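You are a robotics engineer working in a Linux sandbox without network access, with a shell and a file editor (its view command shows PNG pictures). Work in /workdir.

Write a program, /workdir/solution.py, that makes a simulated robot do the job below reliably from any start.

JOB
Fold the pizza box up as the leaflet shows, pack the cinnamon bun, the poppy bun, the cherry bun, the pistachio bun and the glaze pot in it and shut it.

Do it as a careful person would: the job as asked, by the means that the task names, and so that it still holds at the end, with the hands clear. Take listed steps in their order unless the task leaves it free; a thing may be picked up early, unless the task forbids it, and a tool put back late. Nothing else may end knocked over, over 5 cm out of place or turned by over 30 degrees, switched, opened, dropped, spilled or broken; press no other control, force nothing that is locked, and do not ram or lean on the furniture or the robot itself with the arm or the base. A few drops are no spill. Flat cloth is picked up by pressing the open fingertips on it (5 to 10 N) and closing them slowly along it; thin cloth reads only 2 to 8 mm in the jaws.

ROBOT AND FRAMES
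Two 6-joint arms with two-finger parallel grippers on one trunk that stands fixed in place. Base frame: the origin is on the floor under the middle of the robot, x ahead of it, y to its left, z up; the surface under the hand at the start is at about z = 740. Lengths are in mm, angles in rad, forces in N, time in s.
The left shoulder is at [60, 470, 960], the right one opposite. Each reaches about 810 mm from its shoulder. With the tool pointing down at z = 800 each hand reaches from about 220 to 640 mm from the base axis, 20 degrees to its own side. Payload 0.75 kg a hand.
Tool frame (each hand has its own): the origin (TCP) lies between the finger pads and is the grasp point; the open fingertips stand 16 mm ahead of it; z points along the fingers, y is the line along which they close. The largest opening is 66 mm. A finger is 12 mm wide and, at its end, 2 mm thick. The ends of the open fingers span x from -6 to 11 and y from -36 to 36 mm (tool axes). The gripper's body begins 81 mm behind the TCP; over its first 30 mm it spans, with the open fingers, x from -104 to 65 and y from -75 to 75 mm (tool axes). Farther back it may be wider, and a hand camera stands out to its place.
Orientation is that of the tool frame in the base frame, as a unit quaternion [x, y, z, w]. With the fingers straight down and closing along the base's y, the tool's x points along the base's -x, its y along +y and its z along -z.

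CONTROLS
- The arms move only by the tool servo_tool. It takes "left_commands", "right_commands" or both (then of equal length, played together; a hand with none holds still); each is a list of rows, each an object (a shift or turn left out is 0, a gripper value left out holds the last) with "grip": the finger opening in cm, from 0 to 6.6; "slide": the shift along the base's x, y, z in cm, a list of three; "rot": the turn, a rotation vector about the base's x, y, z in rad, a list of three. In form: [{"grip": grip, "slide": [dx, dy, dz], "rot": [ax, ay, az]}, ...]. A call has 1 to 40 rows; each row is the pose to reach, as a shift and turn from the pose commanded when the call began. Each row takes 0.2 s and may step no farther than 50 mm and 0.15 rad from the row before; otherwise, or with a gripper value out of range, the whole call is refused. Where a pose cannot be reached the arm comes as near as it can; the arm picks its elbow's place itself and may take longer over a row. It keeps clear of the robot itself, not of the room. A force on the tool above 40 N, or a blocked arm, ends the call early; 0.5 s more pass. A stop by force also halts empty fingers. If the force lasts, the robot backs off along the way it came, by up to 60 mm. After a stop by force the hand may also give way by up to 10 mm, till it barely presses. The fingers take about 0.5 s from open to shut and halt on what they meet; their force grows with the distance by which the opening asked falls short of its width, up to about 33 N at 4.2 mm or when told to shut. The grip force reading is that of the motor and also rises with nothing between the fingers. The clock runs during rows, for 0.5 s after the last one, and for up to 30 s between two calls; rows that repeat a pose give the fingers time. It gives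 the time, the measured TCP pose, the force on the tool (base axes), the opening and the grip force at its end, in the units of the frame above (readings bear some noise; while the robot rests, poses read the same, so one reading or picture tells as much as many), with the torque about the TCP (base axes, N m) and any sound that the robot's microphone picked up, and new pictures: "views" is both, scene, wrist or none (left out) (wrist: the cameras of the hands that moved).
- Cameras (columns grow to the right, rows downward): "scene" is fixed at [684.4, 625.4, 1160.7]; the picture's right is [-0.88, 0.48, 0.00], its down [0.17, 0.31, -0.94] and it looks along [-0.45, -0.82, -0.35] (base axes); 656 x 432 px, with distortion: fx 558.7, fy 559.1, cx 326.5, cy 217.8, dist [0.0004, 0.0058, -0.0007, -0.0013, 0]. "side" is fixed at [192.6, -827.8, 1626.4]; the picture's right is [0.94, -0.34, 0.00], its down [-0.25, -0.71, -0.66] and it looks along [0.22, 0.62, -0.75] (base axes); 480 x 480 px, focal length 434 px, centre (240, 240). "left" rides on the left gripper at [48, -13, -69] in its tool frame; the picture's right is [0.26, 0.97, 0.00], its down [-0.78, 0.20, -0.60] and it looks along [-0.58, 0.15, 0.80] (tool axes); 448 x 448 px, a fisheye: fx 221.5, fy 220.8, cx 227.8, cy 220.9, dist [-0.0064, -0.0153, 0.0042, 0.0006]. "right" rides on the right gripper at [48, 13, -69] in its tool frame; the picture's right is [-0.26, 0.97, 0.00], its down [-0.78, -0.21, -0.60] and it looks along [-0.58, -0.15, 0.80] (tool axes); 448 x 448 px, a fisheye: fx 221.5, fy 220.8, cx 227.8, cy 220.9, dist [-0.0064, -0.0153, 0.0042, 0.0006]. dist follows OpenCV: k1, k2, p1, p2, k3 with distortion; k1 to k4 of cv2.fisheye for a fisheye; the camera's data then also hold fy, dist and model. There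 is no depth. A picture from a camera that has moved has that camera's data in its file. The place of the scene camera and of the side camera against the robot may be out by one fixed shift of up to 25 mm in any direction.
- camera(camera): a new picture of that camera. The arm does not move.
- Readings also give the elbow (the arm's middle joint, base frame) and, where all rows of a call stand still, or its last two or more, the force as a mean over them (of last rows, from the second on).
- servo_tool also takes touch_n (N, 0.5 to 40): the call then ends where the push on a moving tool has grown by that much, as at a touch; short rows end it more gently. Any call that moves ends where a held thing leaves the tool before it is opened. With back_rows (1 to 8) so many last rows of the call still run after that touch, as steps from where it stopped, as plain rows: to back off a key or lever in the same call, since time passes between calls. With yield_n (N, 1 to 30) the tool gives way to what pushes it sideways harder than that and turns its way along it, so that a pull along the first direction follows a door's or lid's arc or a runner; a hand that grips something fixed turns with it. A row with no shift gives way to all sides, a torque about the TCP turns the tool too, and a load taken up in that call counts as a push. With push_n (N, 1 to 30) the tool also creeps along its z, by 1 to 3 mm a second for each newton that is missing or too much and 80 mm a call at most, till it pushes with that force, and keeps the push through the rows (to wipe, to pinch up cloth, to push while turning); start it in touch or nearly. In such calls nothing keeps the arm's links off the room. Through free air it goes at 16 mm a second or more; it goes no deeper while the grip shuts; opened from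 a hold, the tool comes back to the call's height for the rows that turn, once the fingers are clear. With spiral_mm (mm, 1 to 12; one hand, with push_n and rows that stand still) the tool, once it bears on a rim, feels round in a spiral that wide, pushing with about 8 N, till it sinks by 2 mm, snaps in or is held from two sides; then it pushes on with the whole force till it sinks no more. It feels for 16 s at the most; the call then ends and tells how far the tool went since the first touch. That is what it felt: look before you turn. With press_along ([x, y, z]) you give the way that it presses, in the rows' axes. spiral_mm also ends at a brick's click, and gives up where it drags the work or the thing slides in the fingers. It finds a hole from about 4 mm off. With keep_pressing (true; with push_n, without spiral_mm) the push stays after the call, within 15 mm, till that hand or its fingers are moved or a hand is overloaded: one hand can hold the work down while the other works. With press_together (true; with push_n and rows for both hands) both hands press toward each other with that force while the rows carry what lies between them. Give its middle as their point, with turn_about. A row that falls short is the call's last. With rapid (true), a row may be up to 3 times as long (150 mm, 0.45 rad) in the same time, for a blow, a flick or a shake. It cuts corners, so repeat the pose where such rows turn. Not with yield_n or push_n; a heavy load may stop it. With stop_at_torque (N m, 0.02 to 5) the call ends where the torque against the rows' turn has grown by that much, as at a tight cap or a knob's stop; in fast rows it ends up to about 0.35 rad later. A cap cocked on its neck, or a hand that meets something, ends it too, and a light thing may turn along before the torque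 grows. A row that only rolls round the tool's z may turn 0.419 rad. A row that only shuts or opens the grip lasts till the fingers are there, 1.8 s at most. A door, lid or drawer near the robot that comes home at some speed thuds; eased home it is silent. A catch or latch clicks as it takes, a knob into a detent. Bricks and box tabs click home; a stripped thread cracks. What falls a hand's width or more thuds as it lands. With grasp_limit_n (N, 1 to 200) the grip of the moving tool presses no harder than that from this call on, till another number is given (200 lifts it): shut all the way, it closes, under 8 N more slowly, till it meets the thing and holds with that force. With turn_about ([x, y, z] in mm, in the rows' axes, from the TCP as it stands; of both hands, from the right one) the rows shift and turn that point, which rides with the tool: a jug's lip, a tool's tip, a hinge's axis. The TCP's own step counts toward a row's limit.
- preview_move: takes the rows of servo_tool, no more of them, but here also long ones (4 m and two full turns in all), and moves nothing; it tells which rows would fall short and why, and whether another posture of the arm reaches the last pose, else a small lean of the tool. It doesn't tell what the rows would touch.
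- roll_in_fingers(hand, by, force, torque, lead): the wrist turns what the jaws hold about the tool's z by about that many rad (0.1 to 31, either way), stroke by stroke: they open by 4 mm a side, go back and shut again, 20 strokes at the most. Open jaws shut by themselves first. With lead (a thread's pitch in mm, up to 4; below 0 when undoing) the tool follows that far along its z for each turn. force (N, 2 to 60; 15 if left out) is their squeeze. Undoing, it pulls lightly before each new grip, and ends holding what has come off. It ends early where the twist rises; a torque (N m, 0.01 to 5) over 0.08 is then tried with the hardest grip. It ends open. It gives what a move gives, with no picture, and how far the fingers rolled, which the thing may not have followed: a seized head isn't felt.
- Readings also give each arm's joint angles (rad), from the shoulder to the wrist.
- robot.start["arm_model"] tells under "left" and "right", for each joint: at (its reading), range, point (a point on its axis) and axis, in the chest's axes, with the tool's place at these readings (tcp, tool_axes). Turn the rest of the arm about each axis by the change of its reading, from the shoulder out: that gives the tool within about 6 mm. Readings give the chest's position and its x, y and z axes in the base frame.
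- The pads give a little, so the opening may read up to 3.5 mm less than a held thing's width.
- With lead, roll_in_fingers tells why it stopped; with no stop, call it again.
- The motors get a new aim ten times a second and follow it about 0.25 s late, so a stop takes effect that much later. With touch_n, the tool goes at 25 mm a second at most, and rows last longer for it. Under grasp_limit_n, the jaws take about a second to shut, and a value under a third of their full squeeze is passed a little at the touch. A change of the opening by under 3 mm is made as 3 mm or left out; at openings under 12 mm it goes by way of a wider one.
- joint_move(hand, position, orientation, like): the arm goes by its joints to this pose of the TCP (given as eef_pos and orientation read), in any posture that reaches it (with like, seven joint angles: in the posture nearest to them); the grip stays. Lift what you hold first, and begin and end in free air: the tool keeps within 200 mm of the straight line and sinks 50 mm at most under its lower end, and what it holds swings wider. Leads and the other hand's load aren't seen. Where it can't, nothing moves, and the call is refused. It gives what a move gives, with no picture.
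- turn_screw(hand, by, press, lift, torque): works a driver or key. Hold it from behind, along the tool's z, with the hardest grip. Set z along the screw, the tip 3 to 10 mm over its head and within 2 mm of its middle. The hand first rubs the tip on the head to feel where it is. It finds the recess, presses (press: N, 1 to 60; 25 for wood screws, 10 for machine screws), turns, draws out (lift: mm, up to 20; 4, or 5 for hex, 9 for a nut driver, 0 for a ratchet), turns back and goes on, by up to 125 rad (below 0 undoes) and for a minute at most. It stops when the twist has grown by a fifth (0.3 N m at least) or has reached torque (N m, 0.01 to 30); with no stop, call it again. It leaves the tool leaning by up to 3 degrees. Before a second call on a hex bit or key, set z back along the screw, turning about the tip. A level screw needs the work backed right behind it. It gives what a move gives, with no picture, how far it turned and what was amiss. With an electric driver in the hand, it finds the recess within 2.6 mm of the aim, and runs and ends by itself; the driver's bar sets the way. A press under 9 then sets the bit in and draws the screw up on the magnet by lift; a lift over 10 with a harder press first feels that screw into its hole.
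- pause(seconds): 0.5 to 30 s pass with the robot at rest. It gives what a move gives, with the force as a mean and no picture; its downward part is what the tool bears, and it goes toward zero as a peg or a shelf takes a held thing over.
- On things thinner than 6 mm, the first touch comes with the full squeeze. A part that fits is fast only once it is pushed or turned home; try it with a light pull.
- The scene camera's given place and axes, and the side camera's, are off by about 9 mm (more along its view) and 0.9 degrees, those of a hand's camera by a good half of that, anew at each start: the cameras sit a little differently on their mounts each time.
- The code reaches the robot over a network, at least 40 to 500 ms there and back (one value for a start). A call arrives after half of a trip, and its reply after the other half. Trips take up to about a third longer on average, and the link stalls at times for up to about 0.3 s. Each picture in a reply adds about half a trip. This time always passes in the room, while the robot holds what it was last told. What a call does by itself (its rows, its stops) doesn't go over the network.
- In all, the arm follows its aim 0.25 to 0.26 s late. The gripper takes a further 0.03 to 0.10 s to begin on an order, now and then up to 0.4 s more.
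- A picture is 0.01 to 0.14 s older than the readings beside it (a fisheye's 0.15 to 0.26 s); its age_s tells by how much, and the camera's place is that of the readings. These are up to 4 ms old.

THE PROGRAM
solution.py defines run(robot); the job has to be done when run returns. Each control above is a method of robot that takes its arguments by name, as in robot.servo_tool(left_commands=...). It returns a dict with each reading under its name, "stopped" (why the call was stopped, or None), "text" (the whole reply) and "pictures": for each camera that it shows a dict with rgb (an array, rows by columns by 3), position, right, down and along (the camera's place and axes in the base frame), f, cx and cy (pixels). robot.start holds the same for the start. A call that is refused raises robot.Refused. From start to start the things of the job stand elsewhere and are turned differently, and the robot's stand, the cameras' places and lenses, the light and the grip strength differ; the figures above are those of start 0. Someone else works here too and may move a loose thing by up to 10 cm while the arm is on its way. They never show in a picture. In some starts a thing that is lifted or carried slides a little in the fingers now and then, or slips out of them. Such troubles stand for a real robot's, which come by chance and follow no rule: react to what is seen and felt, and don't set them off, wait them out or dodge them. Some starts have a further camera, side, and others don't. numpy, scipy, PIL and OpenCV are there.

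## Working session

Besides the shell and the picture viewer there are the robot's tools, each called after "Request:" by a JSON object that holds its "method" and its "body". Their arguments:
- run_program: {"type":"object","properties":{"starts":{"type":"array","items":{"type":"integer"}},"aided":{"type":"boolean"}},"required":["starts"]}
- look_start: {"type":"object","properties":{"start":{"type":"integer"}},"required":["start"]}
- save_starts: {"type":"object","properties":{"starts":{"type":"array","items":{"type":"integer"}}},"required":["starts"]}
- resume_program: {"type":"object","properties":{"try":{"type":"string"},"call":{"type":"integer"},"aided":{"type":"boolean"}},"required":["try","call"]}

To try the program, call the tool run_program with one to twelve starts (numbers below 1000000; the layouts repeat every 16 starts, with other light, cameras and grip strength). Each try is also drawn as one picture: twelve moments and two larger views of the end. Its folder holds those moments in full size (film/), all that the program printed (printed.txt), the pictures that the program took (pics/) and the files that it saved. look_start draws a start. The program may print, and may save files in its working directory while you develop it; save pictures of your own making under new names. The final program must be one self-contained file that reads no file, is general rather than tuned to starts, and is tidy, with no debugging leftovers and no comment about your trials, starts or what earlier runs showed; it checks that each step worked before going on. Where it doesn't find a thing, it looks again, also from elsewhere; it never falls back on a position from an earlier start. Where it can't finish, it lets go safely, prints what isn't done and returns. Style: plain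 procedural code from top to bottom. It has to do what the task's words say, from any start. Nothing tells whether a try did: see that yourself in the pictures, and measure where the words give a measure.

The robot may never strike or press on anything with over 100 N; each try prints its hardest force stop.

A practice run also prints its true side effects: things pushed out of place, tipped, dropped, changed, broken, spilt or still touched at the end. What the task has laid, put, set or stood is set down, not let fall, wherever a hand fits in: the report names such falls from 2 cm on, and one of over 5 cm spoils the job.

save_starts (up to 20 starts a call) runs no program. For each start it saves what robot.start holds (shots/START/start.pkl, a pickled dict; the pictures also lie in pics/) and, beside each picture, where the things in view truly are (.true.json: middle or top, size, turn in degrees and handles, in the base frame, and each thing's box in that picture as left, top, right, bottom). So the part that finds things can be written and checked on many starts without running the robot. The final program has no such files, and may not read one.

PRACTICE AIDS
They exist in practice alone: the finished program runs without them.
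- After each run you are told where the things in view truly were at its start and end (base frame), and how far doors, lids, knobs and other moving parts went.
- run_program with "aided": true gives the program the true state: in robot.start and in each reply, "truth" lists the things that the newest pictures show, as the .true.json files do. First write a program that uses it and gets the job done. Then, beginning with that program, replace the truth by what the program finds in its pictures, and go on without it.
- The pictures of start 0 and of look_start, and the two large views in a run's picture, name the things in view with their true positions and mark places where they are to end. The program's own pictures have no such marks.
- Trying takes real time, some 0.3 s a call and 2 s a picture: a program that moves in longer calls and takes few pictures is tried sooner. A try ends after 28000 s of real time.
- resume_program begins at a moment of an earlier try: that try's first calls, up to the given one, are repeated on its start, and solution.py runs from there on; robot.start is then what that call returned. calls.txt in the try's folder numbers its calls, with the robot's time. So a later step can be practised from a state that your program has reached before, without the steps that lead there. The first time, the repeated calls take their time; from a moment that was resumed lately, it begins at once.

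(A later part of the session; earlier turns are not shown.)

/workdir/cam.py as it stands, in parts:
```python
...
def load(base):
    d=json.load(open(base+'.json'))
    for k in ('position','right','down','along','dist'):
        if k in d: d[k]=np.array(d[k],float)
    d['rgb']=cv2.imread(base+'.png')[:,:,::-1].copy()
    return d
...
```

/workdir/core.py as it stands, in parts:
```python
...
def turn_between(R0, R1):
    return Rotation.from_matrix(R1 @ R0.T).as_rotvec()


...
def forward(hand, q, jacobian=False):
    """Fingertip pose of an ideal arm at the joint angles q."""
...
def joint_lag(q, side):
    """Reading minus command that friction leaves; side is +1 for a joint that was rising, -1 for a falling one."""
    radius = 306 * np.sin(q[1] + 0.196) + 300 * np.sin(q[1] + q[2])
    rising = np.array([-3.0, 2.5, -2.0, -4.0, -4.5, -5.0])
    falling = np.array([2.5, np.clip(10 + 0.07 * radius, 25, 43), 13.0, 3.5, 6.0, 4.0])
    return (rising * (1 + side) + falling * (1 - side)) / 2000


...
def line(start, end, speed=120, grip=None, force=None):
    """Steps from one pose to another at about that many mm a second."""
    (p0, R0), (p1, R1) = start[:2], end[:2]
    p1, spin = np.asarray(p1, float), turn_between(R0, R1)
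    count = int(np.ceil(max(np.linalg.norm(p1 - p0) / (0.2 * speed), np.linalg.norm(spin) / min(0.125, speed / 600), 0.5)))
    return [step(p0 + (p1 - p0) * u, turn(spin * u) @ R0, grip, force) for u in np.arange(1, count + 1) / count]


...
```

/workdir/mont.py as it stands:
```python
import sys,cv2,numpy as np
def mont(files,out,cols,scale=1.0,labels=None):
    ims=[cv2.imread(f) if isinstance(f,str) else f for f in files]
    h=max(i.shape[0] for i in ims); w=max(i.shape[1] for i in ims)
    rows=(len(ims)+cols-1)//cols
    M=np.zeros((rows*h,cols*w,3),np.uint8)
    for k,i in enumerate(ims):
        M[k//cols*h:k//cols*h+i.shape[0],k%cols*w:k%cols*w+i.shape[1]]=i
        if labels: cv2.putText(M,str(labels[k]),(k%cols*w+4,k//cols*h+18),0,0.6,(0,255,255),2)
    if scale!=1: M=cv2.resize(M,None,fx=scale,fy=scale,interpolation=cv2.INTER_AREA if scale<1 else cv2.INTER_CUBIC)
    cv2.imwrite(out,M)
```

Request:
{"method": "run_program", "body": {"starts": [13,3,22], "aided": true}}

```text
start 13: the program ran to its end; ended at 473 s after 205 calls; force stops 0; side effects: none; picture: runs/063_start13/film.png
truly, at the start (base frame, mm): pizza box middle [379.0, -114.0, 741.0], turned 146.0 degrees; cinnamon bun middle [333.0, 192.0, 762.0]; pizza box inside top [378.0, -115.0, 743.0], turned 146.0 degrees; poppy bun middle [327.0, 281.0, 762.0]; cherry bun middle [423.0, 197.0, 762.0]; pistachio bun middle [416.0, 287.0, 762.0]; glaze pot middle [512.0, 203.0, 764.0], turned -86.0 degrees; dark serving board middle [420.0, 242.0, 745.0], turned -86.0 degrees; pizza box right side middle [281.0, -48.0, 741.0], turned to 0.0 degrees (shut 90.0, open 0.0); pizza box right front ear middle [350.0, 54.0, 741.0], turned to -0.0 degrees (shut 90.0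, open 0.0); pizza box front wall middle [448.0, -12.0, 741.0], turned to -0.0 degrees (shut 90.0, open 0.0); pizza box right back ear middle [212.0, -149.0, 741.0], turned to 0.0 degrees (shut 90.0, open 0.0); pizza box wall top middle [465.0, 13.0, 741.0], turned to -0.0 degrees (shut 90.0, open 0.0); dark trug handle middle [675.0, 490.0, 748.0], turned -90.0 degrees; pizza box inner wall middle [481.0, 37.0, 741.0], turned to -0.0 degrees (shut 90.0, open 0.0); pizza box back wall middle [310.0, -216.0, 741.0], turned to -0.0 degrees (shut 90.0, open 0.0)
truly, at the end (base frame, mm): pizza box middle [379.0, -114.0, 741.0], turned 146.0 degrees; cinnamon bun middle [333.0, 192.0, 762.0]; pizza box inside top [378.0, -115.0, 743.0], turned 146.0 degrees; poppy bun middle [327.0, 281.0, 762.0]; cherry bun middle [423.0, 197.0, 762.0]; pistachio bun middle [416.0, 287.0, 762.0]; glaze pot middle [512.0, 203.0, 764.0], turned -86.0 degrees; pizza box left lid wing middle [330.0, -377.0, 741.0], turned to 0.0 degrees (shut 90.0, open 0.0); dark serving board middle [420.0, 242.0, 745.0], turned -86.0 degrees; pizza box lid flap middle [179.0, -407.0, 741.0], turned to 0.0 degrees (shut 90.0, open 0.0); pizza box lid middle [243.0, -314.0, 741.0], turned to -0.0 degrees (shut 90.0, open 0.0); pizza box left back ear middle [408.0, -282.0, 741.0], turned to 0.0 degrees (shut 90.0, open 0.0); pizza box back wall middle [310.0, -216.0, 741.0], turned to -0.0 degrees (shut 90.0, open 0.0); pizza box right lid wing middle [152.0, -256.0, 741.0], turned to 0.0 degrees (shut 90.0, open 0.0); pizza box left side middle [477.0, -180.0, 741.0], turned to -0.0 degrees (shut 90.0, open 0.0); pizza box right front ear middle [350.0, 54.0, 741.0], turned to -0.0 degrees (shut 90.0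, open 0.0)
truly, parts that move: pizza box right side turns from 90 (shut) to 0 (open) degrees: 0 at the start, 0 to 0 on the way, 0 at the end; pizza box right front ear turns from 90 (shut) to 0 (open) degrees: -0 at the start, -0 to -0 on the way, -0 at the end; pizza box front wall turns from 90 (shut) to 0 (open) degrees: -0 at the start, -0 to -0 on the way, -0 at the end; pizza box right back ear turns from 90 (shut) to 0 (open) degrees: 0 at the start, 0 to 0 on the way, 0 at the end; pizza box wall top turns from 90 (shut) to 0 (open) degrees: -0 at the start, -0 to -0 on the way, -0 at the end; pizza box inner wall turns from 90 (shut) to 0 (open) degrees: -0 at the start, -0 to -0 on the way, -0 at the end; pizza box back wall turns from 90 (shut) to 0 (open) degrees: -0 at the start, -0 to -0 on the way, -0 at the end; pizza box left side turns from 90 (shut) to 0 (open) degrees: -0 at the start, -0 to -0 on the way, -0 at the end

start 3: the program ran to its end; ended at 532 s after 205 calls; force stops 0; side effects: none; picture: runs/063_start3/film.png
truly, at the start (base frame, mm): pizza box middle [392.0, -210.0, 741.0], turned -167.0 degrees; cinnamon bun middle [327.0, 106.0, 762.0]; pizza box inside top [392.0, -212.0, 743.0], turned -167.0 degrees; poppy bun middle [328.0, 196.0, 762.0]; cherry bun middle [418.0, 105.0, 762.0]; pistachio bun middle [418.0, 195.0, 762.0]; glaze pot middle [507.0, 105.0, 764.0], turned -90.0 degrees; dark serving board middle [418.0, 150.0, 745.0], turned -90.0 degrees; pizza box right side middle [277.0, -237.0, 741.0], turned to 0.0 degrees (shut 90.0, open 0.0); pizza box right front ear middle [249.0, -118.0, 741.0], turned to -0.0 degrees (shut 90.0, open 0.0); pizza box inner wall middle [350.0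, -33.0, 741.0], turned to 0.0 degrees (shut 90.0, open 0.0); pizza box front wall middle [364.0, -90.0, 741.0], turned to -0.0 degrees (shut 90.0, open 0.0); pizza box wall top middle [357.0, -61.0, 741.0], turned to -0.0 degrees (shut 90.0, open 0.0); pizza box right back ear middle [305.0, -357.0, 741.0], turned to 0.0 degrees (shut 90.0, open 0.0); pizza box left front ear middle [479.0, -64.0, 741.0], turned to -0.0 degrees (shut 90.0, open 0.0); pizza box left side middle [507.0, -183.0, 741.0], turned to 0.0 degrees (shut 90.0, open 0.0)
truly, at the end (base frame, mm): pizza box middle [392.0, -210.0, 741.0], turned -167.0 degrees; cinnamon bun middle [327.0, 106.0, 762.0]; pizza box inside top [392.0, -212.0, 743.0], turned -167.0 degrees; poppy bun middle [328.0, 196.0, 762.0]; cherry bun middle [418.0, 105.0, 762.0]; pistachio bun middle [418.0, 195.0, 762.0]; glaze pot middle [507.0, 105.0, 764.0], turned -90.0 degrees; pizza box right lid wing middle [343.0, -473.0, 741.0], turned to 0.0 degrees (shut 90.0, open 0.0); pizza box lid middle [447.0, -445.0, 741.0], turned to 0.0 degrees (shut 90.0, open 0.0); pizza box right back ear middle [305.0, -357.0, 741.0], turned to 0.0 degrees (shut 90.0, open 0.0); pizza box lid flap middle [473.0, -556.0, 741.0], turned to 0.0 degrees (shut 90.0, open 0.0); pizza box back wall middle [420.0, -330.0, 741.0], turned to -0.0 degrees (shut 90.0, open 0.0); pizza box left lid wing middle [553.0, -424.0, 741.0], turned to 0.0 degrees (shut 90.0, open 0.0); pizza box right side middle [277.0, -237.0, 741.0], turned to 0.0 degrees (shut 90.0, open 0.0); dark serving board middle [418.0, 150.0, 745.0], turned -90.0 degrees; pizza box left back ear middle [535.0, -303.0, 741.0], turned to 0.0 degrees (shut 90.0, open 0.0)
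truly, parts that move: pizza box right side turns from 90 (shut) to 0 (open) degrees: 0 at the start, 0 to 0 on the way, 0 at the end; pizza box right front ear turns from 90 (shut) to 0 (open) degrees: -0 at the start, -0 to -0 on the way, -0 at the end; pizza box inner wall turns from 90 (shut) to 0 (open) degrees: 0 at the start, 0 to 0 on the way, 0 at the end; pizza box front wall turns from 90 (shut) to 0 (open) degrees: -0 at the start, -0 to -0 on the way, -0 at the end; pizza box wall top turns from 90 (shut) to 0 (open) degrees: -0 at the start, -0 to -0 on the way, -0 at the end; pizza box right back ear turns from 90 (shut) to 0 (open) degrees: 0 at the start, 0 to 0 on the way, 0 at the end; pizza box left front ear turns from 90 (shut) to 0 (open) degrees: -0 at the start, -0 to -0 on the way, -0 at the end; pizza box left side turns from 90 (shut) to 0 (open) degrees: 0 at the start, 0 to 0 on the way, 0 at the end
SHORT ["left hand out of reach, approached as far as the arm can: row 5 (row 5: the arm would meet the robot's body; short by 4.0 mm and 0"] SHORT ["left hand out of reach, approached as far as the arm can: row 1 (row 1: the arm would meet the robot's body; short by 8.0 mm and 0"]

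start 22: the program ran to its end; ended at 596 s after 205 calls; force stops 0; side effects: none; picture: runs/063_start22/film.png
truly, at the start (base frame, mm): pizza box middle [490.0, -259.0, 741.0], turned 156.0 degrees; cinnamon bun middle [427.0, 35.0, 762.0]; pizza box inside top [489.0, -261.0, 743.0], turned 156.0 degrees; poppy bun middle [398.0, 120.0, 762.0]; cherry bun middle [512.0, 63.0, 762.0]; pistachio bun middle [483.0, 148.0, 762.0]; glaze pot middle [597.0, 92.0, 764.0], turned -71.0 degrees; pizza box back wall middle [439.0, -371.0, 741.0], turned to -0.0 degrees (shut 90.0, open 0.0); pizza box right side middle [383.0, -210.0, 741.0], turned to 0.0 degrees (shut 90.0, open 0.0); pizza box right back ear middle [332.0, -322.0, 741.0], turned to 0.0 degrees (shut 90.0, open 0.0); dark serving board middle [498.0, 106.0, 745.0], turned -71.0 degrees; pizza box left side middle [598.0, -308.0, 741.0], turned to -0.0 degrees (shut 90.0, open 0.0); pizza box front wall middle [541.0, -147.0, 741.0], turned to -0.0 degrees (shut 90.0, open 0.0); pizza box left back ear middle [547.0, -419.0, 741.0], turned to 0.0 degrees (shut 90.0, open 0.0); pizza box right front ear middle [433.0, -99.0, 741.0], turned to -0.0 degrees (shut 90.0, open 0.0); pizza box wall top middle [554.0, -120.0, 741.0], turned to -0.0 degrees (shut 90.0, open 0.0)
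truly, at the end (base frame, mm): pizza box middle [490.0, -259.0, 741.0], turned 156.0 degrees; cinnamon bun middle [427.0, 35.0, 762.0]; pizza box inside top [489.0, -261.0, 743.0], turned 156.0 degrees; poppy bun middle [398.0, 120.0, 762.0]; cherry bun middle [512.0, 63.0, 762.0]; pistachio bun middle [483.0, 148.0, 762.0]; glaze pot middle [597.0, 92.0, 764.0], turned -71.0 degrees; pizza box lid middle [390.0, -479.0, 741.0], turned to -0.0 degrees (shut 90.0, open 0.0); pizza box right lid wing middle [291.0, -437.0, 741.0], turned to 0.0 degrees (shut 90.0, open 0.0); pizza box lid flap middle [343.0, -582.0, 741.0], turned to 0.0 degrees (shut 90.0, open 0.0); pizza box back wall middle [439.0, -371.0, 741.0], turned to -0.0 degrees (shut 90.0, open 0.0); pizza box left lid wing middle [487.0, -526.0, 741.0], turned to 0.0 degrees (shut 90.0, open 0.0); pizza box right back ear middle [332.0, -322.0, 741.0], turned to 0.0 degrees (shut 90.0, open 0.0); pizza box left back ear middle [547.0, -419.0, 741.0], turned to 0.0 degrees (shut 90.0, open 0.0); pizza box right side middle [383.0, -210.0, 741.0], turned to 0.0 degrees (shut 90.0, open 0.0); pizza box left side middle [598.0, -308.0, 741.0], turned to -0.0 degrees (shut 90.0, open 0.0)
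truly, parts that move: pizza box back wall turns from 90 (shut) to 0 (open) degrees: -0 at the start, -0 to -0 on the way, -0 at the end; pizza box right side turns from 90 (shut) to 0 (open) degrees: 0 at the start, 0 to 0 on the way, 0 at the end; pizza box right back ear turns from 90 (shut) to 0 (open) degrees: 0 at the start, 0 to 0 on the way, 0 at the end; pizza box left side turns from 90 (shut) to 0 (open) degrees: -0 at the start, -0 to -0 on the way, -0 at the end; pizza box front wall turns from 90 (shut) to 0 (open) degrees: -0 at the start, -0 to -0 on the way, -0 at the end; pizza box left back ear turns from 90 (shut) to 0 (open) degrees: 0 at the start, 0 to 0 on the way, 0 at the end; pizza box right front ear turns from 90 (shut) to 0 (open) degrees: -0 at the start, -0 to -0 on the way, -0 at the end; pizza box wall top turns from 90 (shut) to 0 (open) degrees: -0 at the start, -0 to -0 on the way, -0 at the end
SHORT ["right hand out of reach, approached as far as the arm can: row 1 (row 1: the arm would meet the robot's body; short by 13.0 mm and"]
```

```bash
cd /workdir && cat > plot.py <<'EOF'
import numpy as np,cv2
def scatter(series,title='',size=(330,260),ylim=None):
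    W,H=size; im=np.full((H,W,3),255,np.uint8); X=np.concatenate([s[0] for s in series]); Y=np.concatenate([s[1] for s in series])
    x0,x1=X.min(),X.max()+1e-9; y0,y1=ylim or (np.percentile(Y,.5),np.percentile(Y,99.5)+1e-9)
    f=lambda x,y:(int(30+(x-x0)/(x1-x0)*(W-40)),int(H-20-(y-y0)/(y1-y0)*(H-40)))
    cv2.line(im,f(x0,0),f(x1,0),(200,200,200))
    for (x,y),c in zip([s[:2] for s in series],[(0,0,255),(255,0,0),(0,160,0),(0,160,255),(200,0,200),(160,160,0),(0,0,0)]*3):
        for a,b in zip(x,y): cv2.circle(im,f(a,b),1,c,-1)
    for t,p in (('%.3g'%y1,(0,24)),('%.3g'%y0,(0,H-20)),('%.3g'%x0,(28,H-4)),('%.3g'%x1,(W-40,H-4)),(title,(90,12))): cv2.putText(im,t,p,0,.38,(0,0,0))
    return im
EOF
cat > tmp/t6.py <<'EOF'
exec(open('/workdir/off.py').read())
from plot import scatter
def loads(q):
    a=0.306*np.sin(q[1]+.196); b=.3*np.sin(q[1]+q[2]); R=forward('right',q)[1]; J=forward('right',q,True); g=-J[2]/1000
    return a,b,g
ims=[]
for j in range(6):
    ser=[]
    for run in ('13','3','22'):
        D=pickle.load(open('runs/063_start%s/fr.pkl'%run,'rb'))
        for h in ('right','left'):
            d=[x for x in D if x[0]==h and abs(x[3][j])>.99]
            x=[(loads(a[2])[0]+loads(a[2])[1]+0.1*loads(a[2])[2][1]*0 if j<2 else loads(a[2])[2][j]) for a in d]
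            ser.append((np.array(x),np.array([(a[2]-a[1])[j]*1000 for a in d])))
    ims.append(scatter(ser,'joint %d'%j,(440,330)))
mont(ims,'tmp/a.png',3)
EOF
python3 tmp/t6.py
```

```text
(no output)
```

View /workdir/tmp/a.png

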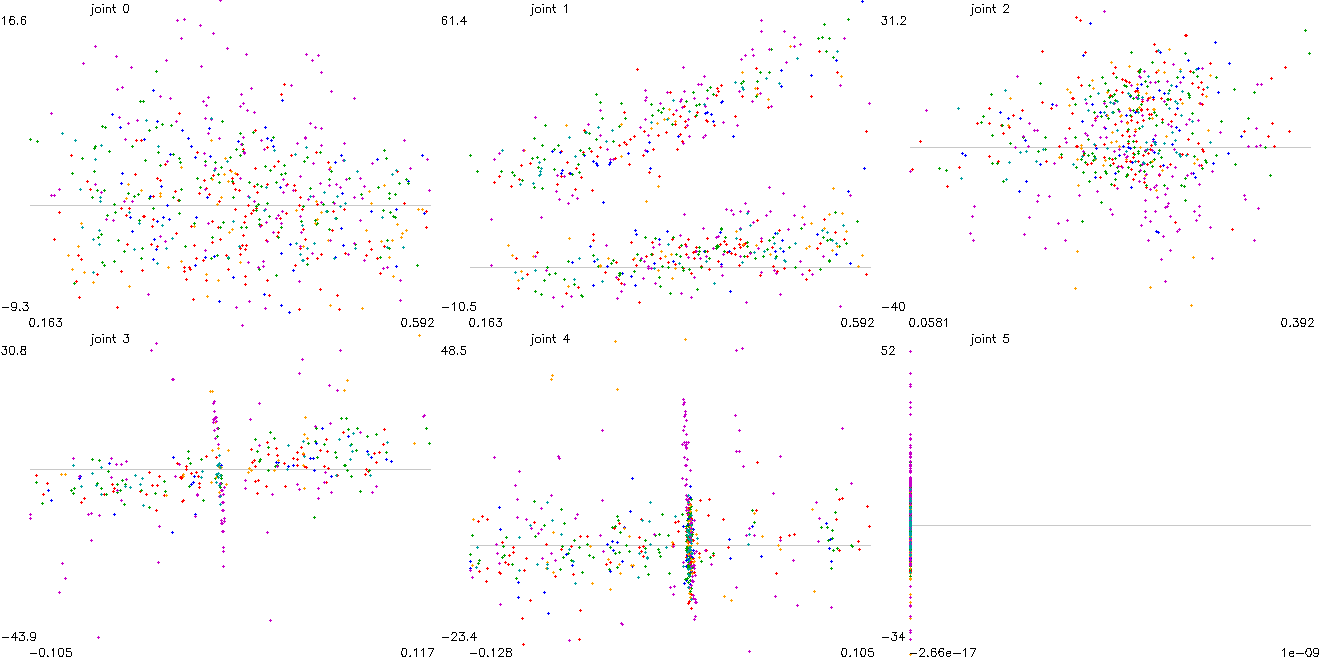

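```bash
cd /workdir && cat > tmp/t6.py <<'EOF'
exec(open('/workdir/off.py').read())
from plot import scatter
ims=[]
for run in ('13','3','22'):
    D=pickle.load(open('runs/063_start%s/fr.pkl'%run,'rb')); E=[]
    for h,qc,q,side,qa,j in D:
        p,R=forward(h,q-joint_lag(q,side)); pc,Rc=forward(h,qc); E.append(np.r_[p-pc,1000*turn_between(Rc,R)])
    E=np.array(E); t=np.arange(len(E))
    ims+=[scatter([(t,E[:,i]) for i in range(3)],run+' pos xyz=RBG',(660,250)),scatter([(t,E[:,i+3]) for i in range(3)],'rot',(660,250))]
mont(ims,'tmp/a.png',2)
EOF
python3 tmp/t6.py
```

```text
(no output)
```

View /workdir/tmp/a.png

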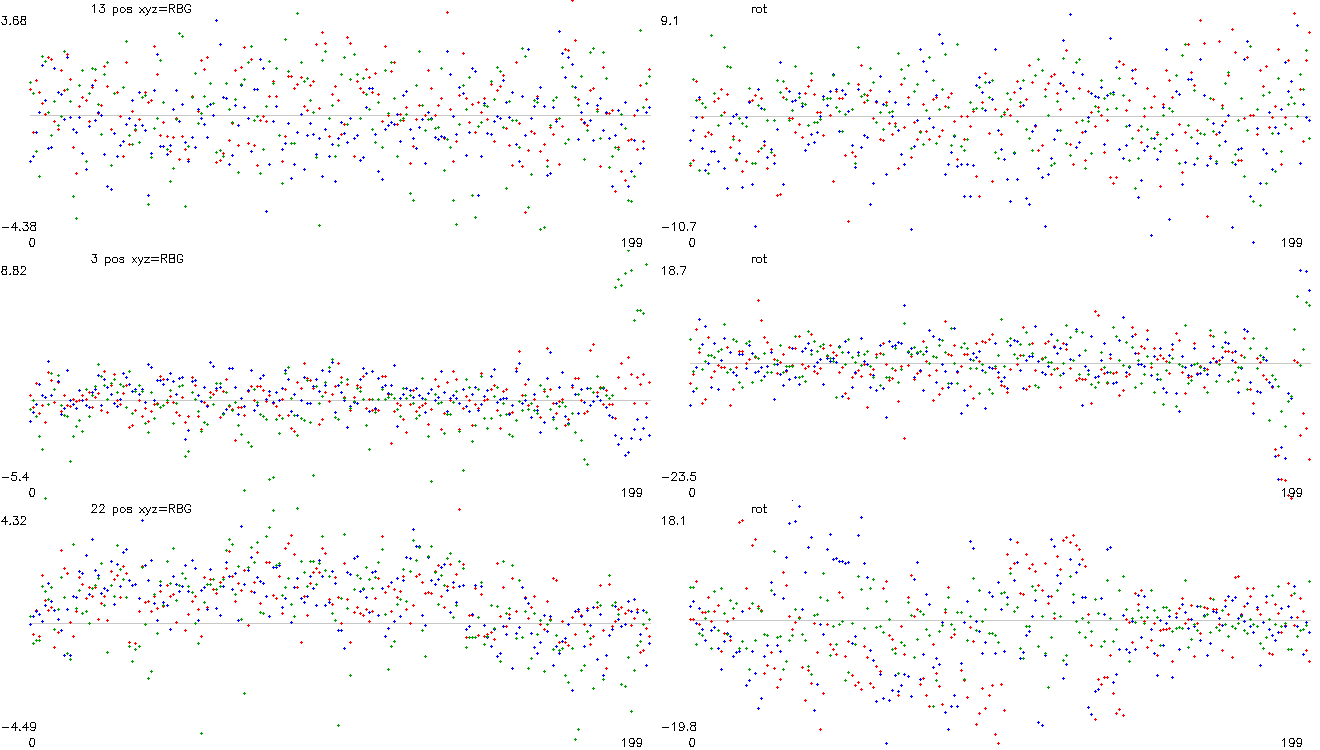

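```bash
cd /workdir && cat > tmp/t6.py <<'EOF'
exec(open('/workdir/off.py').read())
np.set_printoptions(precision=2)
A=[]
for run,sl in (('13',slice(0,200)),('3',slice(0,184)),('22',slice(141,200))):
    D=pickle.load(open('runs/063_start%s/fr.pkl'%run,'rb')); A+=[d+(run,) for d in D[sl]]
    for i in {'3':(186,187,188,190),'22':(0,1,2,4)}.get(run,()): p,R=forward(D[i][0],D[i][2]); print(run,i,p.round(),R[:,2],R[:,0],D[i][2])
def feats(q,h):
    J=forward(h,q,True); R=forward(h,q)[1]; g=-J[2]
    return 306*np.sin(q[1]+.196)+300*np.sin(q[1]+q[2]), g
for j in range(6):
    for sd in (1,-1):
        d=[a for a in A if a[3][j]*sd>.99]; y=np.array([(a[2]-a[1])[j]*1000 for a in d])
        X=np.array([[1,feats(a[2],a[0])[0],feats(a[2],a[0])[1][j]] for a in d])
        for cols in ([0],[0,1],[0,2],[0,1,2]):
            if j in (0,5) and 2 in cols: continue
            r=least_squares(lambda c:X[:,cols]@c-y,np.zeros(len(cols)),loss='soft_l1',f_scale=2); print('j%d %+d'%(j,sd) if cols==[0] else '',(r.x*np.array([1,100,100])[cols]),'%.1f'%r.fun.std(),end=' ')
        print([ '%.1f'%np.mean([e for e,a in zip(r.fun,d) if a[6]==k]) for k in ('13','3','22')])
EOF
python3 tmp/t6.py
```

```text
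3 186 [215. 216. 821.] [ 0.09  0.08 -0.99] [-0.62  0.78  0.01] [ 1.11  0.12  2.25 -0.17  0.81  0.33]
3 187 [215. 216. 821.] [ 0.09  0.08 -0.99] [-0.62  0.78  0.01] [ 1.11  0.12  2.25 -0.17  0.81  0.33]
3 188 [325. 403. 871.] [ 0.02 -0.02 -1.  ] [-0.87  0.49 -0.03] [ 0.24 -0.11  2.31  0.02  0.91 -0.28]
3 190 [443. 302. 822.] [ 0.4   0.11 -0.91] [-0.66  0.72 -0.21] [ 0.58  0.29  2.07 -0.62  0.57  0.28]
22 0 [ 494. -493.  828.] [-0.  0. -1.] [-0.81 -0.58  0.  ] [-0.05  0.44  1.7   0.    1.   -0.67]
22 1 [ 483. -481.  808.] [-0.  0. -1.] [-0.81 -0.58  0.  ] [-0.03  0.45  1.76  0.    0.93 -0.65]
22 2 [ 354. -568.  868.] [ 0.46 -0.41 -0.79] [-0.08 -0.9   0.42] [-0.05 -0.2   2.63 -1.2   0.42 -0.59]
22 4 [ 293. -482.  835.] [ 0.  0. -1.] [-0.91  0.42 -0.  ] [-0.05 -0.12  2.49  0.    0.77  0.38]
j0 +1 [-2.75] 2.9  [-4.19  0.35] 2.9 ['0.8', '-1.2', '-0.1']
j0 -1 [2.7] 3.4  [ 2.78 -0.02] 3.4 ['0.3', '0.0', '-0.3']
j1 +1 [3.38] 4.7  [-7.14  2.54] 4.0  [-5.83  2.21] 4.1  [-7.23  2.27  0.3 ] 4.0 ['-0.1', '0.1', '-0.3']
j1 -1 [34.4] 9.7  [3.89 8.73] 4.9  [6.05 8.15] 5.2  [3.43 5.71 3.21] 4.7 ['2.4', '-2.1', '-1.5']
j2 +1 [-2.67] 4.8  [-2.69  0.01] 4.8  [-3.77  0.48] 4.8  [-3.61 -0.07  0.52] 4.8 ['-0.6', '1.3', '-1.2']
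j2 -1 [11.99] 6.9  [10.77  0.31] 6.8  [4.93 2.9 ] 6.8  [ 4.94 -0.    2.9 ] 6.8 ['-1.1', '0.1', '1.4']
j3 +1 [-3.04] 3.5  [ 0.48 -0.88] 3.4  [-2.7   3.61] 3.2  [-0.52 -0.56  3.12] 3.2 ['0.7', '-0.4', '-0.3']
j3 -1 [1.63] 3.7  [1.46 0.04] 3.7  [0.93 5.32] 3.1  [ 1.43 -0.13  5.37] 3.1 ['0.6', '-1.0', '-0.2']
j4 +1 [-3.53] 5.3  [-2.52 -0.26] 5.3  [-2.99  1.76] 5.2  [-2.12 -0.22  1.75] 5.2 ['0.5', '-0.2', '0.8']
j4 -1 [4.03] 4.4  [3.01 0.27] 4.4  [4.03 0.08] 4.4  [ 3.    0.28 -0.03] 4.4 ['-0.3', '0.1', '0.7']
j5 +1 [-4.26] 4.8  [-4.38  0.03] 4.8 ['-0.1', '-0.1', '-0.6']
j5 -1 [2.15] 4.9  [ 2.34 -0.05] 4.9 ['-0.2', '0.2', '0.3']
```

```bash
cd /workdir; ls; wc -l *.py; cat mk.sh; cat core.py
```

```text
cal1.py
cal1_lib.py
cal2.py
cam.py
core.py
dbg.py
fit0.py
fold.py
keep
kin.py
lib0.py
look.py
mk.sh
mont.py
off.py
pack.py
pics
plot.py
pm.py
pr.sh
res.py
runs
see.py
shots
solution.py
start0
tmp
    32 cal1.py
    18 cal1_lib.py
    38 cal2.py
    33 cam.py
   284 core.py
    89 dbg.py
    75 fit0.py
   331 fold.py
    45 kin.py
    49 lib0.py
   147 look.py
    11 mont.py
    35 off.py
   171 pack.py
    10 plot.py
     6 pm.py
     5 res.py
   214 see.py
  1253 solution.py
  2846 total
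#!/bin/bash
cd /workdir; cat core.py see.py look.py fold.py pack.py dbg.py tmp/blob.py $1 > solution.py; python3 -m pyflakes solution.py 2>/dev/null | head; python3 -c "import ast;ast.parse(open('solution.py').read())"
import re
import numpy as np
import cv2
from scipy.ndimage import map_coordinates, gaussian_filter1d
from scipy.optimize import least_squares
from scipy.spatial.transform import Rotation

TABLE = 740.0
UP = np.array([0.0, 0.0, 1.0])
TIP = 16.0
JOINT_LO = np.array([-3.054, -1.815, 0.035, -3.054, -1.832, -3.054])
JOINT_HI = np.array([3.054, 1.221, 3.106, 3.054, 2.199, 3.054])
JOINT_STIFFNESS = np.array([150.0, 260.0, 430.0, 62.0, 100.0, 14.0])
GEAR_LOSS = np.array([0.0, 0.35, 0.35, 0.0, 0.0, 0.0])
ARM = {}
NOW = {}


class Stuck(Exception):
    """The job can't be carried on."""


def unit(v):
    v = np.asarray(v, float)
    return v / np.linalg.norm(v)


def rot_x(a):
    return np.array([[1, 0, 0], [0, np.cos(a), -np.sin(a)], [0, np.sin(a), np.cos(a)]])


def rot_y(a):
    return np.array([[np.cos(a), 0, np.sin(a)], [0, 1, 0], [-np.sin(a), 0, np.cos(a)]])


def rot_z(a):
    return np.array([[np.cos(a), -np.sin(a), 0], [np.sin(a), np.cos(a), 0], [0, 0, 1]])


def turn(rotvec):
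    return Rotation.from_rotvec(rotvec).as_matrix()


def turn_between(R0, R1):
    return Rotation.from_matrix(R1 @ R0.T).as_rotvec()


def tool_axes(along, closing):
    z = unit(along)
    y = unit(np.asarray(closing, float) - z * (z @ closing))
    return np.column_stack([np.cross(y, z), y, z])


def forward(hand, q, jacobian=False):
    """Fingertip pose of an ideal arm at the joint angles q."""
    s = -1 if hand == "left" else 1
    shoulder = np.array([60.0, -470.0 * s, 960.0])
    R1 = rot_z(s * q[0])
    R2 = R1 @ rot_y(q[1])
    elbow = shoulder + R2 @ [59.7, 0, 300]
    R3 = R2 @ rot_y(q[2])
    wrist = elbow + 300 * R3[:, 2]
    R4 = R3 @ rot_z(s * q[3])
    R = R4 @ rot_y(q[4]) @ rot_z(s * q[5])
    tip = wrist + (199.7 + TIP) * R[:, 2]
    if not jacobian:
        return tip, R
    axes = np.array([s * UP, R1[:, 1], R1[:, 1], s * R3[:, 2], R4[:, 1], s * R[:, 2]])
    return np.cross(axes, tip - np.array([shoulder, shoulder, elbow, wrist, wrist, wrist])).T


def inverse(hand, tip, R):
    """Joint angles of an ideal arm for a fingertip pose, or None beyond its reach."""
    s = -1 if hand == "left" else 1
    w = tip - (199.7 + TIP) * R[:, 2] - [60.0, -470.0 * s, 960.0]
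    upper, fore, kink = np.hypot(59.7, 300), 300.0, np.arctan2(59.7, 300)
    c = (w @ w - upper ** 2 - fore ** 2) / (2 * upper * fore)
    if abs(c) > 1:
        return None
    bend, heading = np.arccos(c), np.arctan2(w[1], w[0])
    q2 = np.arctan2(np.hypot(w[0], w[1]), w[2]) - np.arctan2(fore * np.sin(bend), upper + fore * c) - kink
    M = (rot_z(heading) @ rot_y(q2 + bend + kink)).T @ R
    return np.array([s * heading, q2, bend + kink, s * np.arctan2(M[1, 2], M[0, 2]),
                     np.arccos(np.clip(M[2, 2], -1, 1)), s * np.arctan2(M[2, 1], -M[2, 0])])


def true_pose(hand, q=None, cal=None):
    """Calibrated fingertip pose. cal: joint offsets (6), shift of the arm (3), camera shift (3) and turn (3)."""
    cal = ARM[hand]["cal"] if cal is None else cal
    tip, R = forward(hand, (ARM[hand]["q"] if q is None else q) + cal[:6])
    return tip + cal[6:9], R


def joints_for(hand, tip, R):
    cal = ARM[hand]["cal"]
    q = inverse(hand, np.asarray(tip, float) - cal[6:9], R)
    return None if q is None else q - cal[:6]


def reachable(hand, tip, R, margin=0.05):
    q = joints_for(hand, tip, R)
    return q is not None and q[4] > 0.2 and bool(((q > JOINT_LO + margin) & (q < JOINT_HI - margin)).all())


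def joint_lag(q, side):
    """Reading minus command that friction leaves; side is +1 for a joint that was rising, -1 for a falling one."""
    radius = 306 * np.sin(q[1] + 0.196) + 300 * np.sin(q[1] + q[2])
    rising = np.array([-3.0, 2.5, -2.0, -4.0, -4.5, -5.0])
    falling = np.array([2.5, np.clip(10 + 0.07 * radius, 25, 43), 13.0, 3.5, 6.0, 4.0])
    return (rising * (1 + side) + falling * (1 - side)) / 2000


def take(reply):
    NOW["reply"] = reply
    for hand, arm in ARM.items():
        arm["q"] = np.array(reply[hand + "_joint angles"], float)[[0, 1, 3, 4, 5, 6]]
        arm["width"] = reply[hand + "_grip_width"]
    return reply


def in_rows(poses):
    """Puts poses in between wherever a step from one to the next is too long for a row."""
    rows = {hand: [] for hand in poses}
    for i in range(len(next(iter(poses.values())))):
        ends = {hand: (poses[hand][i - 1] if i else ARM[hand]["sent"], poses[hand][i]) for hand in poses}
        parts = 1 + int(max(max(np.linalg.norm(b[0] - a[0]) / 48, np.linalg.norm(turn_between(a[1], b[1])) / 0.145) for a, b in ends.values()))
        for hand, (a, b) in ends.items():
            rows[hand] += [(a[0] + (b[0] - a[0]) * u, turn(turn_between(a[1], b[1]) * u) @ a[1], b[2]) for u in np.arange(1, parts + 1) / parts]
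    return rows


def send(commands, carrying=False, **options):
    """Plays equally long lists of (joint command, opening) for one or both hands and tells whether they ran to the end.
    Card that yields in the jaws reads as a lost hold, which counts only while something is carried."""
    rows = {hand: [forward(hand, q) + (grip,) for q, grip in steps] for hand, steps in commands.items()}
    rows = {hand: [(tip - TIP * R[:, 2], R, grip) for tip, R, grip in poses] for hand, poses in rows.items()}
    while all(rows.values()):
        rows, call, done = in_rows(rows), dict(options), 40
        for hand, poses in rows.items():
            p0, R0 = ARM[hand]["sent"]
            call[hand + "_commands"] = [{"slide": ((p - p0) / 10).tolist(), "rot": turn_between(R0, R).tolist(), "grip": grip / 10}
                                        for p, R, grip in poses[:40]]
            ARM[hand]["sent"] = poses[:40][-1][:2]
        reply = take(NOW["robot"].servo_tool(**call))
        short = [hand for hand in rows if reply["stopped"] or hand + " hand out of reach" in reply["text"]]
        for hand in short:
            ARM[hand]["sent"] = np.array(reply[hand + "_eef_pos"], float), Rotation.from_quat(reply[hand + "_orientation"]).as_matrix()
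        yielded = re.search(r"stopped in row (\d+).*held thing left", reply["text"])
        if yielded and not carrying:
            note("~")
            done = min(int(yielded.group(1)), len(next(iter(rows.values()))) - 1)
        elif short:
            note("SHORT %s" % [l[:130] for l in reply["text"].split("\n") if "out of reach" in l or "stopped" in l])
            for hand in short:
                ARM[hand]["aim"], ARM[hand]["trim"] = true_pose(hand), np.zeros(6)
            return False
        rows = {hand: poses[done:] for hand, poses in rows.items()}
    return True


def step(tip, R, grip=None, force=None):
    return np.asarray(tip, float), R, grip, force


def follow(paths, **options):
    """Moves the hands along lists of steps, one a row, making up for joint friction and adding the forces asked.
    The fingers answer sooner than the arm, so they get their orders a row later."""
    count = max(len(path) + (path[-1][2] not in (None, path[-2][2] if len(path) > 1 else ARM[hand]["grip"])) for hand, path in paths.items())
    commands = {}
    for hand, path in paths.items():
        arm = ARM[hand]
        before = joints_for(hand, *arm["aim"])
        before = arm["q"] if before is None else before
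        commands[hand] = []
        for tip, R, grip, force in path + path[-1:] * (count - len(path)):
            q = joints_for(hand, tip, R)
            if q is None:
                raise Stuck("a place is out of the %s hand's reach" % hand)
            arm["side"] = np.clip(arm["side"] + (q - before) / 0.0015, -1, 1)
            arm["trim"] = arm["trim"] * np.exp(-np.abs(q - before) / 0.03)
            command = q - joint_lag(q, arm["side"]) + arm["trim"]
            if force is not None:
                command = command + forward(hand, q, True).T @ force / 1000 / JOINT_STIFFNESS * (1 - GEAR_LOSS * arm["side"])
            commands[hand].append((command, arm["grip"]))
            arm["grip"] = arm["grip"] if grip is None else float(np.clip(grip, 0, 66))
            before = q
        arm["aim"] = path[-1][:2]
    return send(commands, **options)


def line(start, end, speed=120, grip=None, force=None):
    """Steps from one pose to another at about that many mm a second."""
    (p0, R0), (p1, R1) = start[:2], end[:2]
    p1, spin = np.asarray(p1, float), turn_between(R0, R1)
    count = int(np.ceil(max(np.linalg.norm(p1 - p0) / (0.2 * speed), np.linalg.norm(spin) / min(0.125, speed / 600), 0.5)))
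    return [step(p0 + (p1 - p0) * u, turn(spin * u) @ R0, grip, force) for u in np.arange(1, count + 1) / count]


def move(hand, tip, R=None, speed=120, grip=None, force=None, hold=0, **options):
    aim = ARM[hand]["aim"]
    path = line(aim, (tip, aim[1] if R is None else R), speed, grip, force)
    return follow({hand: path + path[-1:] * hold}, **options)


def wait(seconds):
    return take(NOW["robot"].pause(seconds=seconds))


def settle(hand, tolerance=1.2, tries=3):
    """In free air, trims the joint commands till the fingertips are at their aim."""
    arm = ARM[hand]
    for _ in range(tries):
        if np.linalg.norm(true_pose(hand)[0] - arm["aim"][0]) < tolerance:
            break
        miss = joints_for(hand, *arm["aim"]) - arm["q"]
        off = np.abs(miss) > 0.0012
        onward = off & (miss * arm["side"] > 0)
        arm["trim"] = np.where(onward, arm["trim"] + np.clip(miss, -0.02, 0.02), np.where(off, 0, arm["trim"]))
        arm["side"] = np.where(off, np.sign(miss), arm["side"])
        follow({hand: [step(*arm["aim"])] * 2})
    return np.linalg.norm(true_pose(hand)[0] - arm["aim"][0])


def jump(hand, tip, R):
    """Goes by the joints to a pose in free air; the commanded pose is known exactly afterwards."""
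    arm = ARM[hand]
    q = joints_for(hand, tip, R)
    arm["side"], arm["trim"] = np.sign(q - arm["q"]), np.zeros(6)
    command = q - joint_lag(q, arm["side"])
    p, Rc = forward(hand, command)
    p = p - TIP * Rc[:, 2]
    take(NOW["robot"].joint_move(hand=hand, position=p.tolist(), orientation=Rotation.from_matrix(Rc).as_quat().tolist(),
                                 like=np.insert(command, 2, 0).tolist()))
    arm["sent"], arm["aim"] = (p, Rc), (np.asarray(tip, float), R)


def begin(robot):
    NOW["robot"] = robot
    for hand in ("left", "right"):
        ARM[hand] = {"cal": np.zeros(15), "side": np.zeros(6), "trim": np.zeros(6), "grip": 66.0}
    take(robot.start)
    for hand, arm in ARM.items():
        arm["aim"] = true_pose(hand)
        arm["sent"] = (arm["aim"][0] - TIP * arm["aim"][1][:, 2], arm["aim"][1])
        picture, R = robot.start["pictures"][hand], Rotation.from_quat(robot.start[hand + "_orientation"]).as_matrix()
        axes = Rotation.from_matrix(np.column_stack([picture[key] for key in ("right", "down", "along")])).as_matrix()
        arm["mount"] = R.T @ axes, R.T @ np.subtract(picture["position"], robot.start[hand + "_eef_pos"]) - TIP * UP


HAND_POINTS = np.array([[x, y, z] for x in (-20, 20) for y in (-77, 77) for z in (-89, -118)]
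                       + [[64, y, z] for y in (-30, 30) for z in (-84, -110)]
                       + [[-106, y, z] for y in (-25, 25) for z in (-110, -153)]
                       + [[x, y, -215] for x in (-45, 45) for y in (-45, 45)], float)


def leeway(hand, path):
    """How well a path can be followed: the least distance from a joint's end in rad, below zero if it can't."""
    least, before = 1.0, None
    for tip, R in (s[:2] for s in path):
        q = joints_for(hand, tip, R)
        if q is None or (before is not None and np.abs(q - before).max() > 2.0):
            return -1.0
        points = tip + HAND_POINTS @ R.T
        bench = np.maximum(points[:, 0] - 180, points[:, 2] - 845).min()
        base = np.hypot(points[:, 0] - 60, np.abs(points[:, 1]) - 470).min() - 120
        least = min(least, (q - JOINT_LO).min() - 0.06, (JOINT_HI - q).min() - 0.06, q[4] - 0.25, (q[2] - 0.35) / 2, bench / 100, base / 100)
        before = q
    return least


def travel(hand, tip, R, grip=None, height=TABLE + 130):
    """Up, across at a safe height and down to a pose in free air. On the way across all joints turn evenly."""
    (here, R_here), there = ARM[hand]["aim"][:2], np.asarray(tip, float)
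    up, over = np.r_[here[:2], max(height, here[2])], np.r_[there[:2], max(height, there[2])]
    first, last = (next(q for q in (joints_for(hand, high + (low - high) * u, axes) for u in (0, 0.3, 0.6, 1)) if q is not None)
                   for high, low, axes in ((up, here, R_here), (over, there, R)))
    (up, _), (over, _) = true_pose(hand, first), true_pose(hand, last)
    count = int(max(np.linalg.norm(over - up) / 40, np.abs(last - first).max() / 0.13)) + 1
    across = []
    for u in np.arange(1, count + 1) / count:
        point, axes = true_pose(hand, first + (last - first) * u)
        raised = np.r_[point[:2], max(point[2], up[2] + (over[2] - up[2]) * u)]
        across.append(step(point if joints_for(hand, raised, axes) is None else raised, axes, grip))
    return follow({hand: line((here, R_here), (up, R_here), 150) + across + line((over, R), (there, R), 150, grip)})
```

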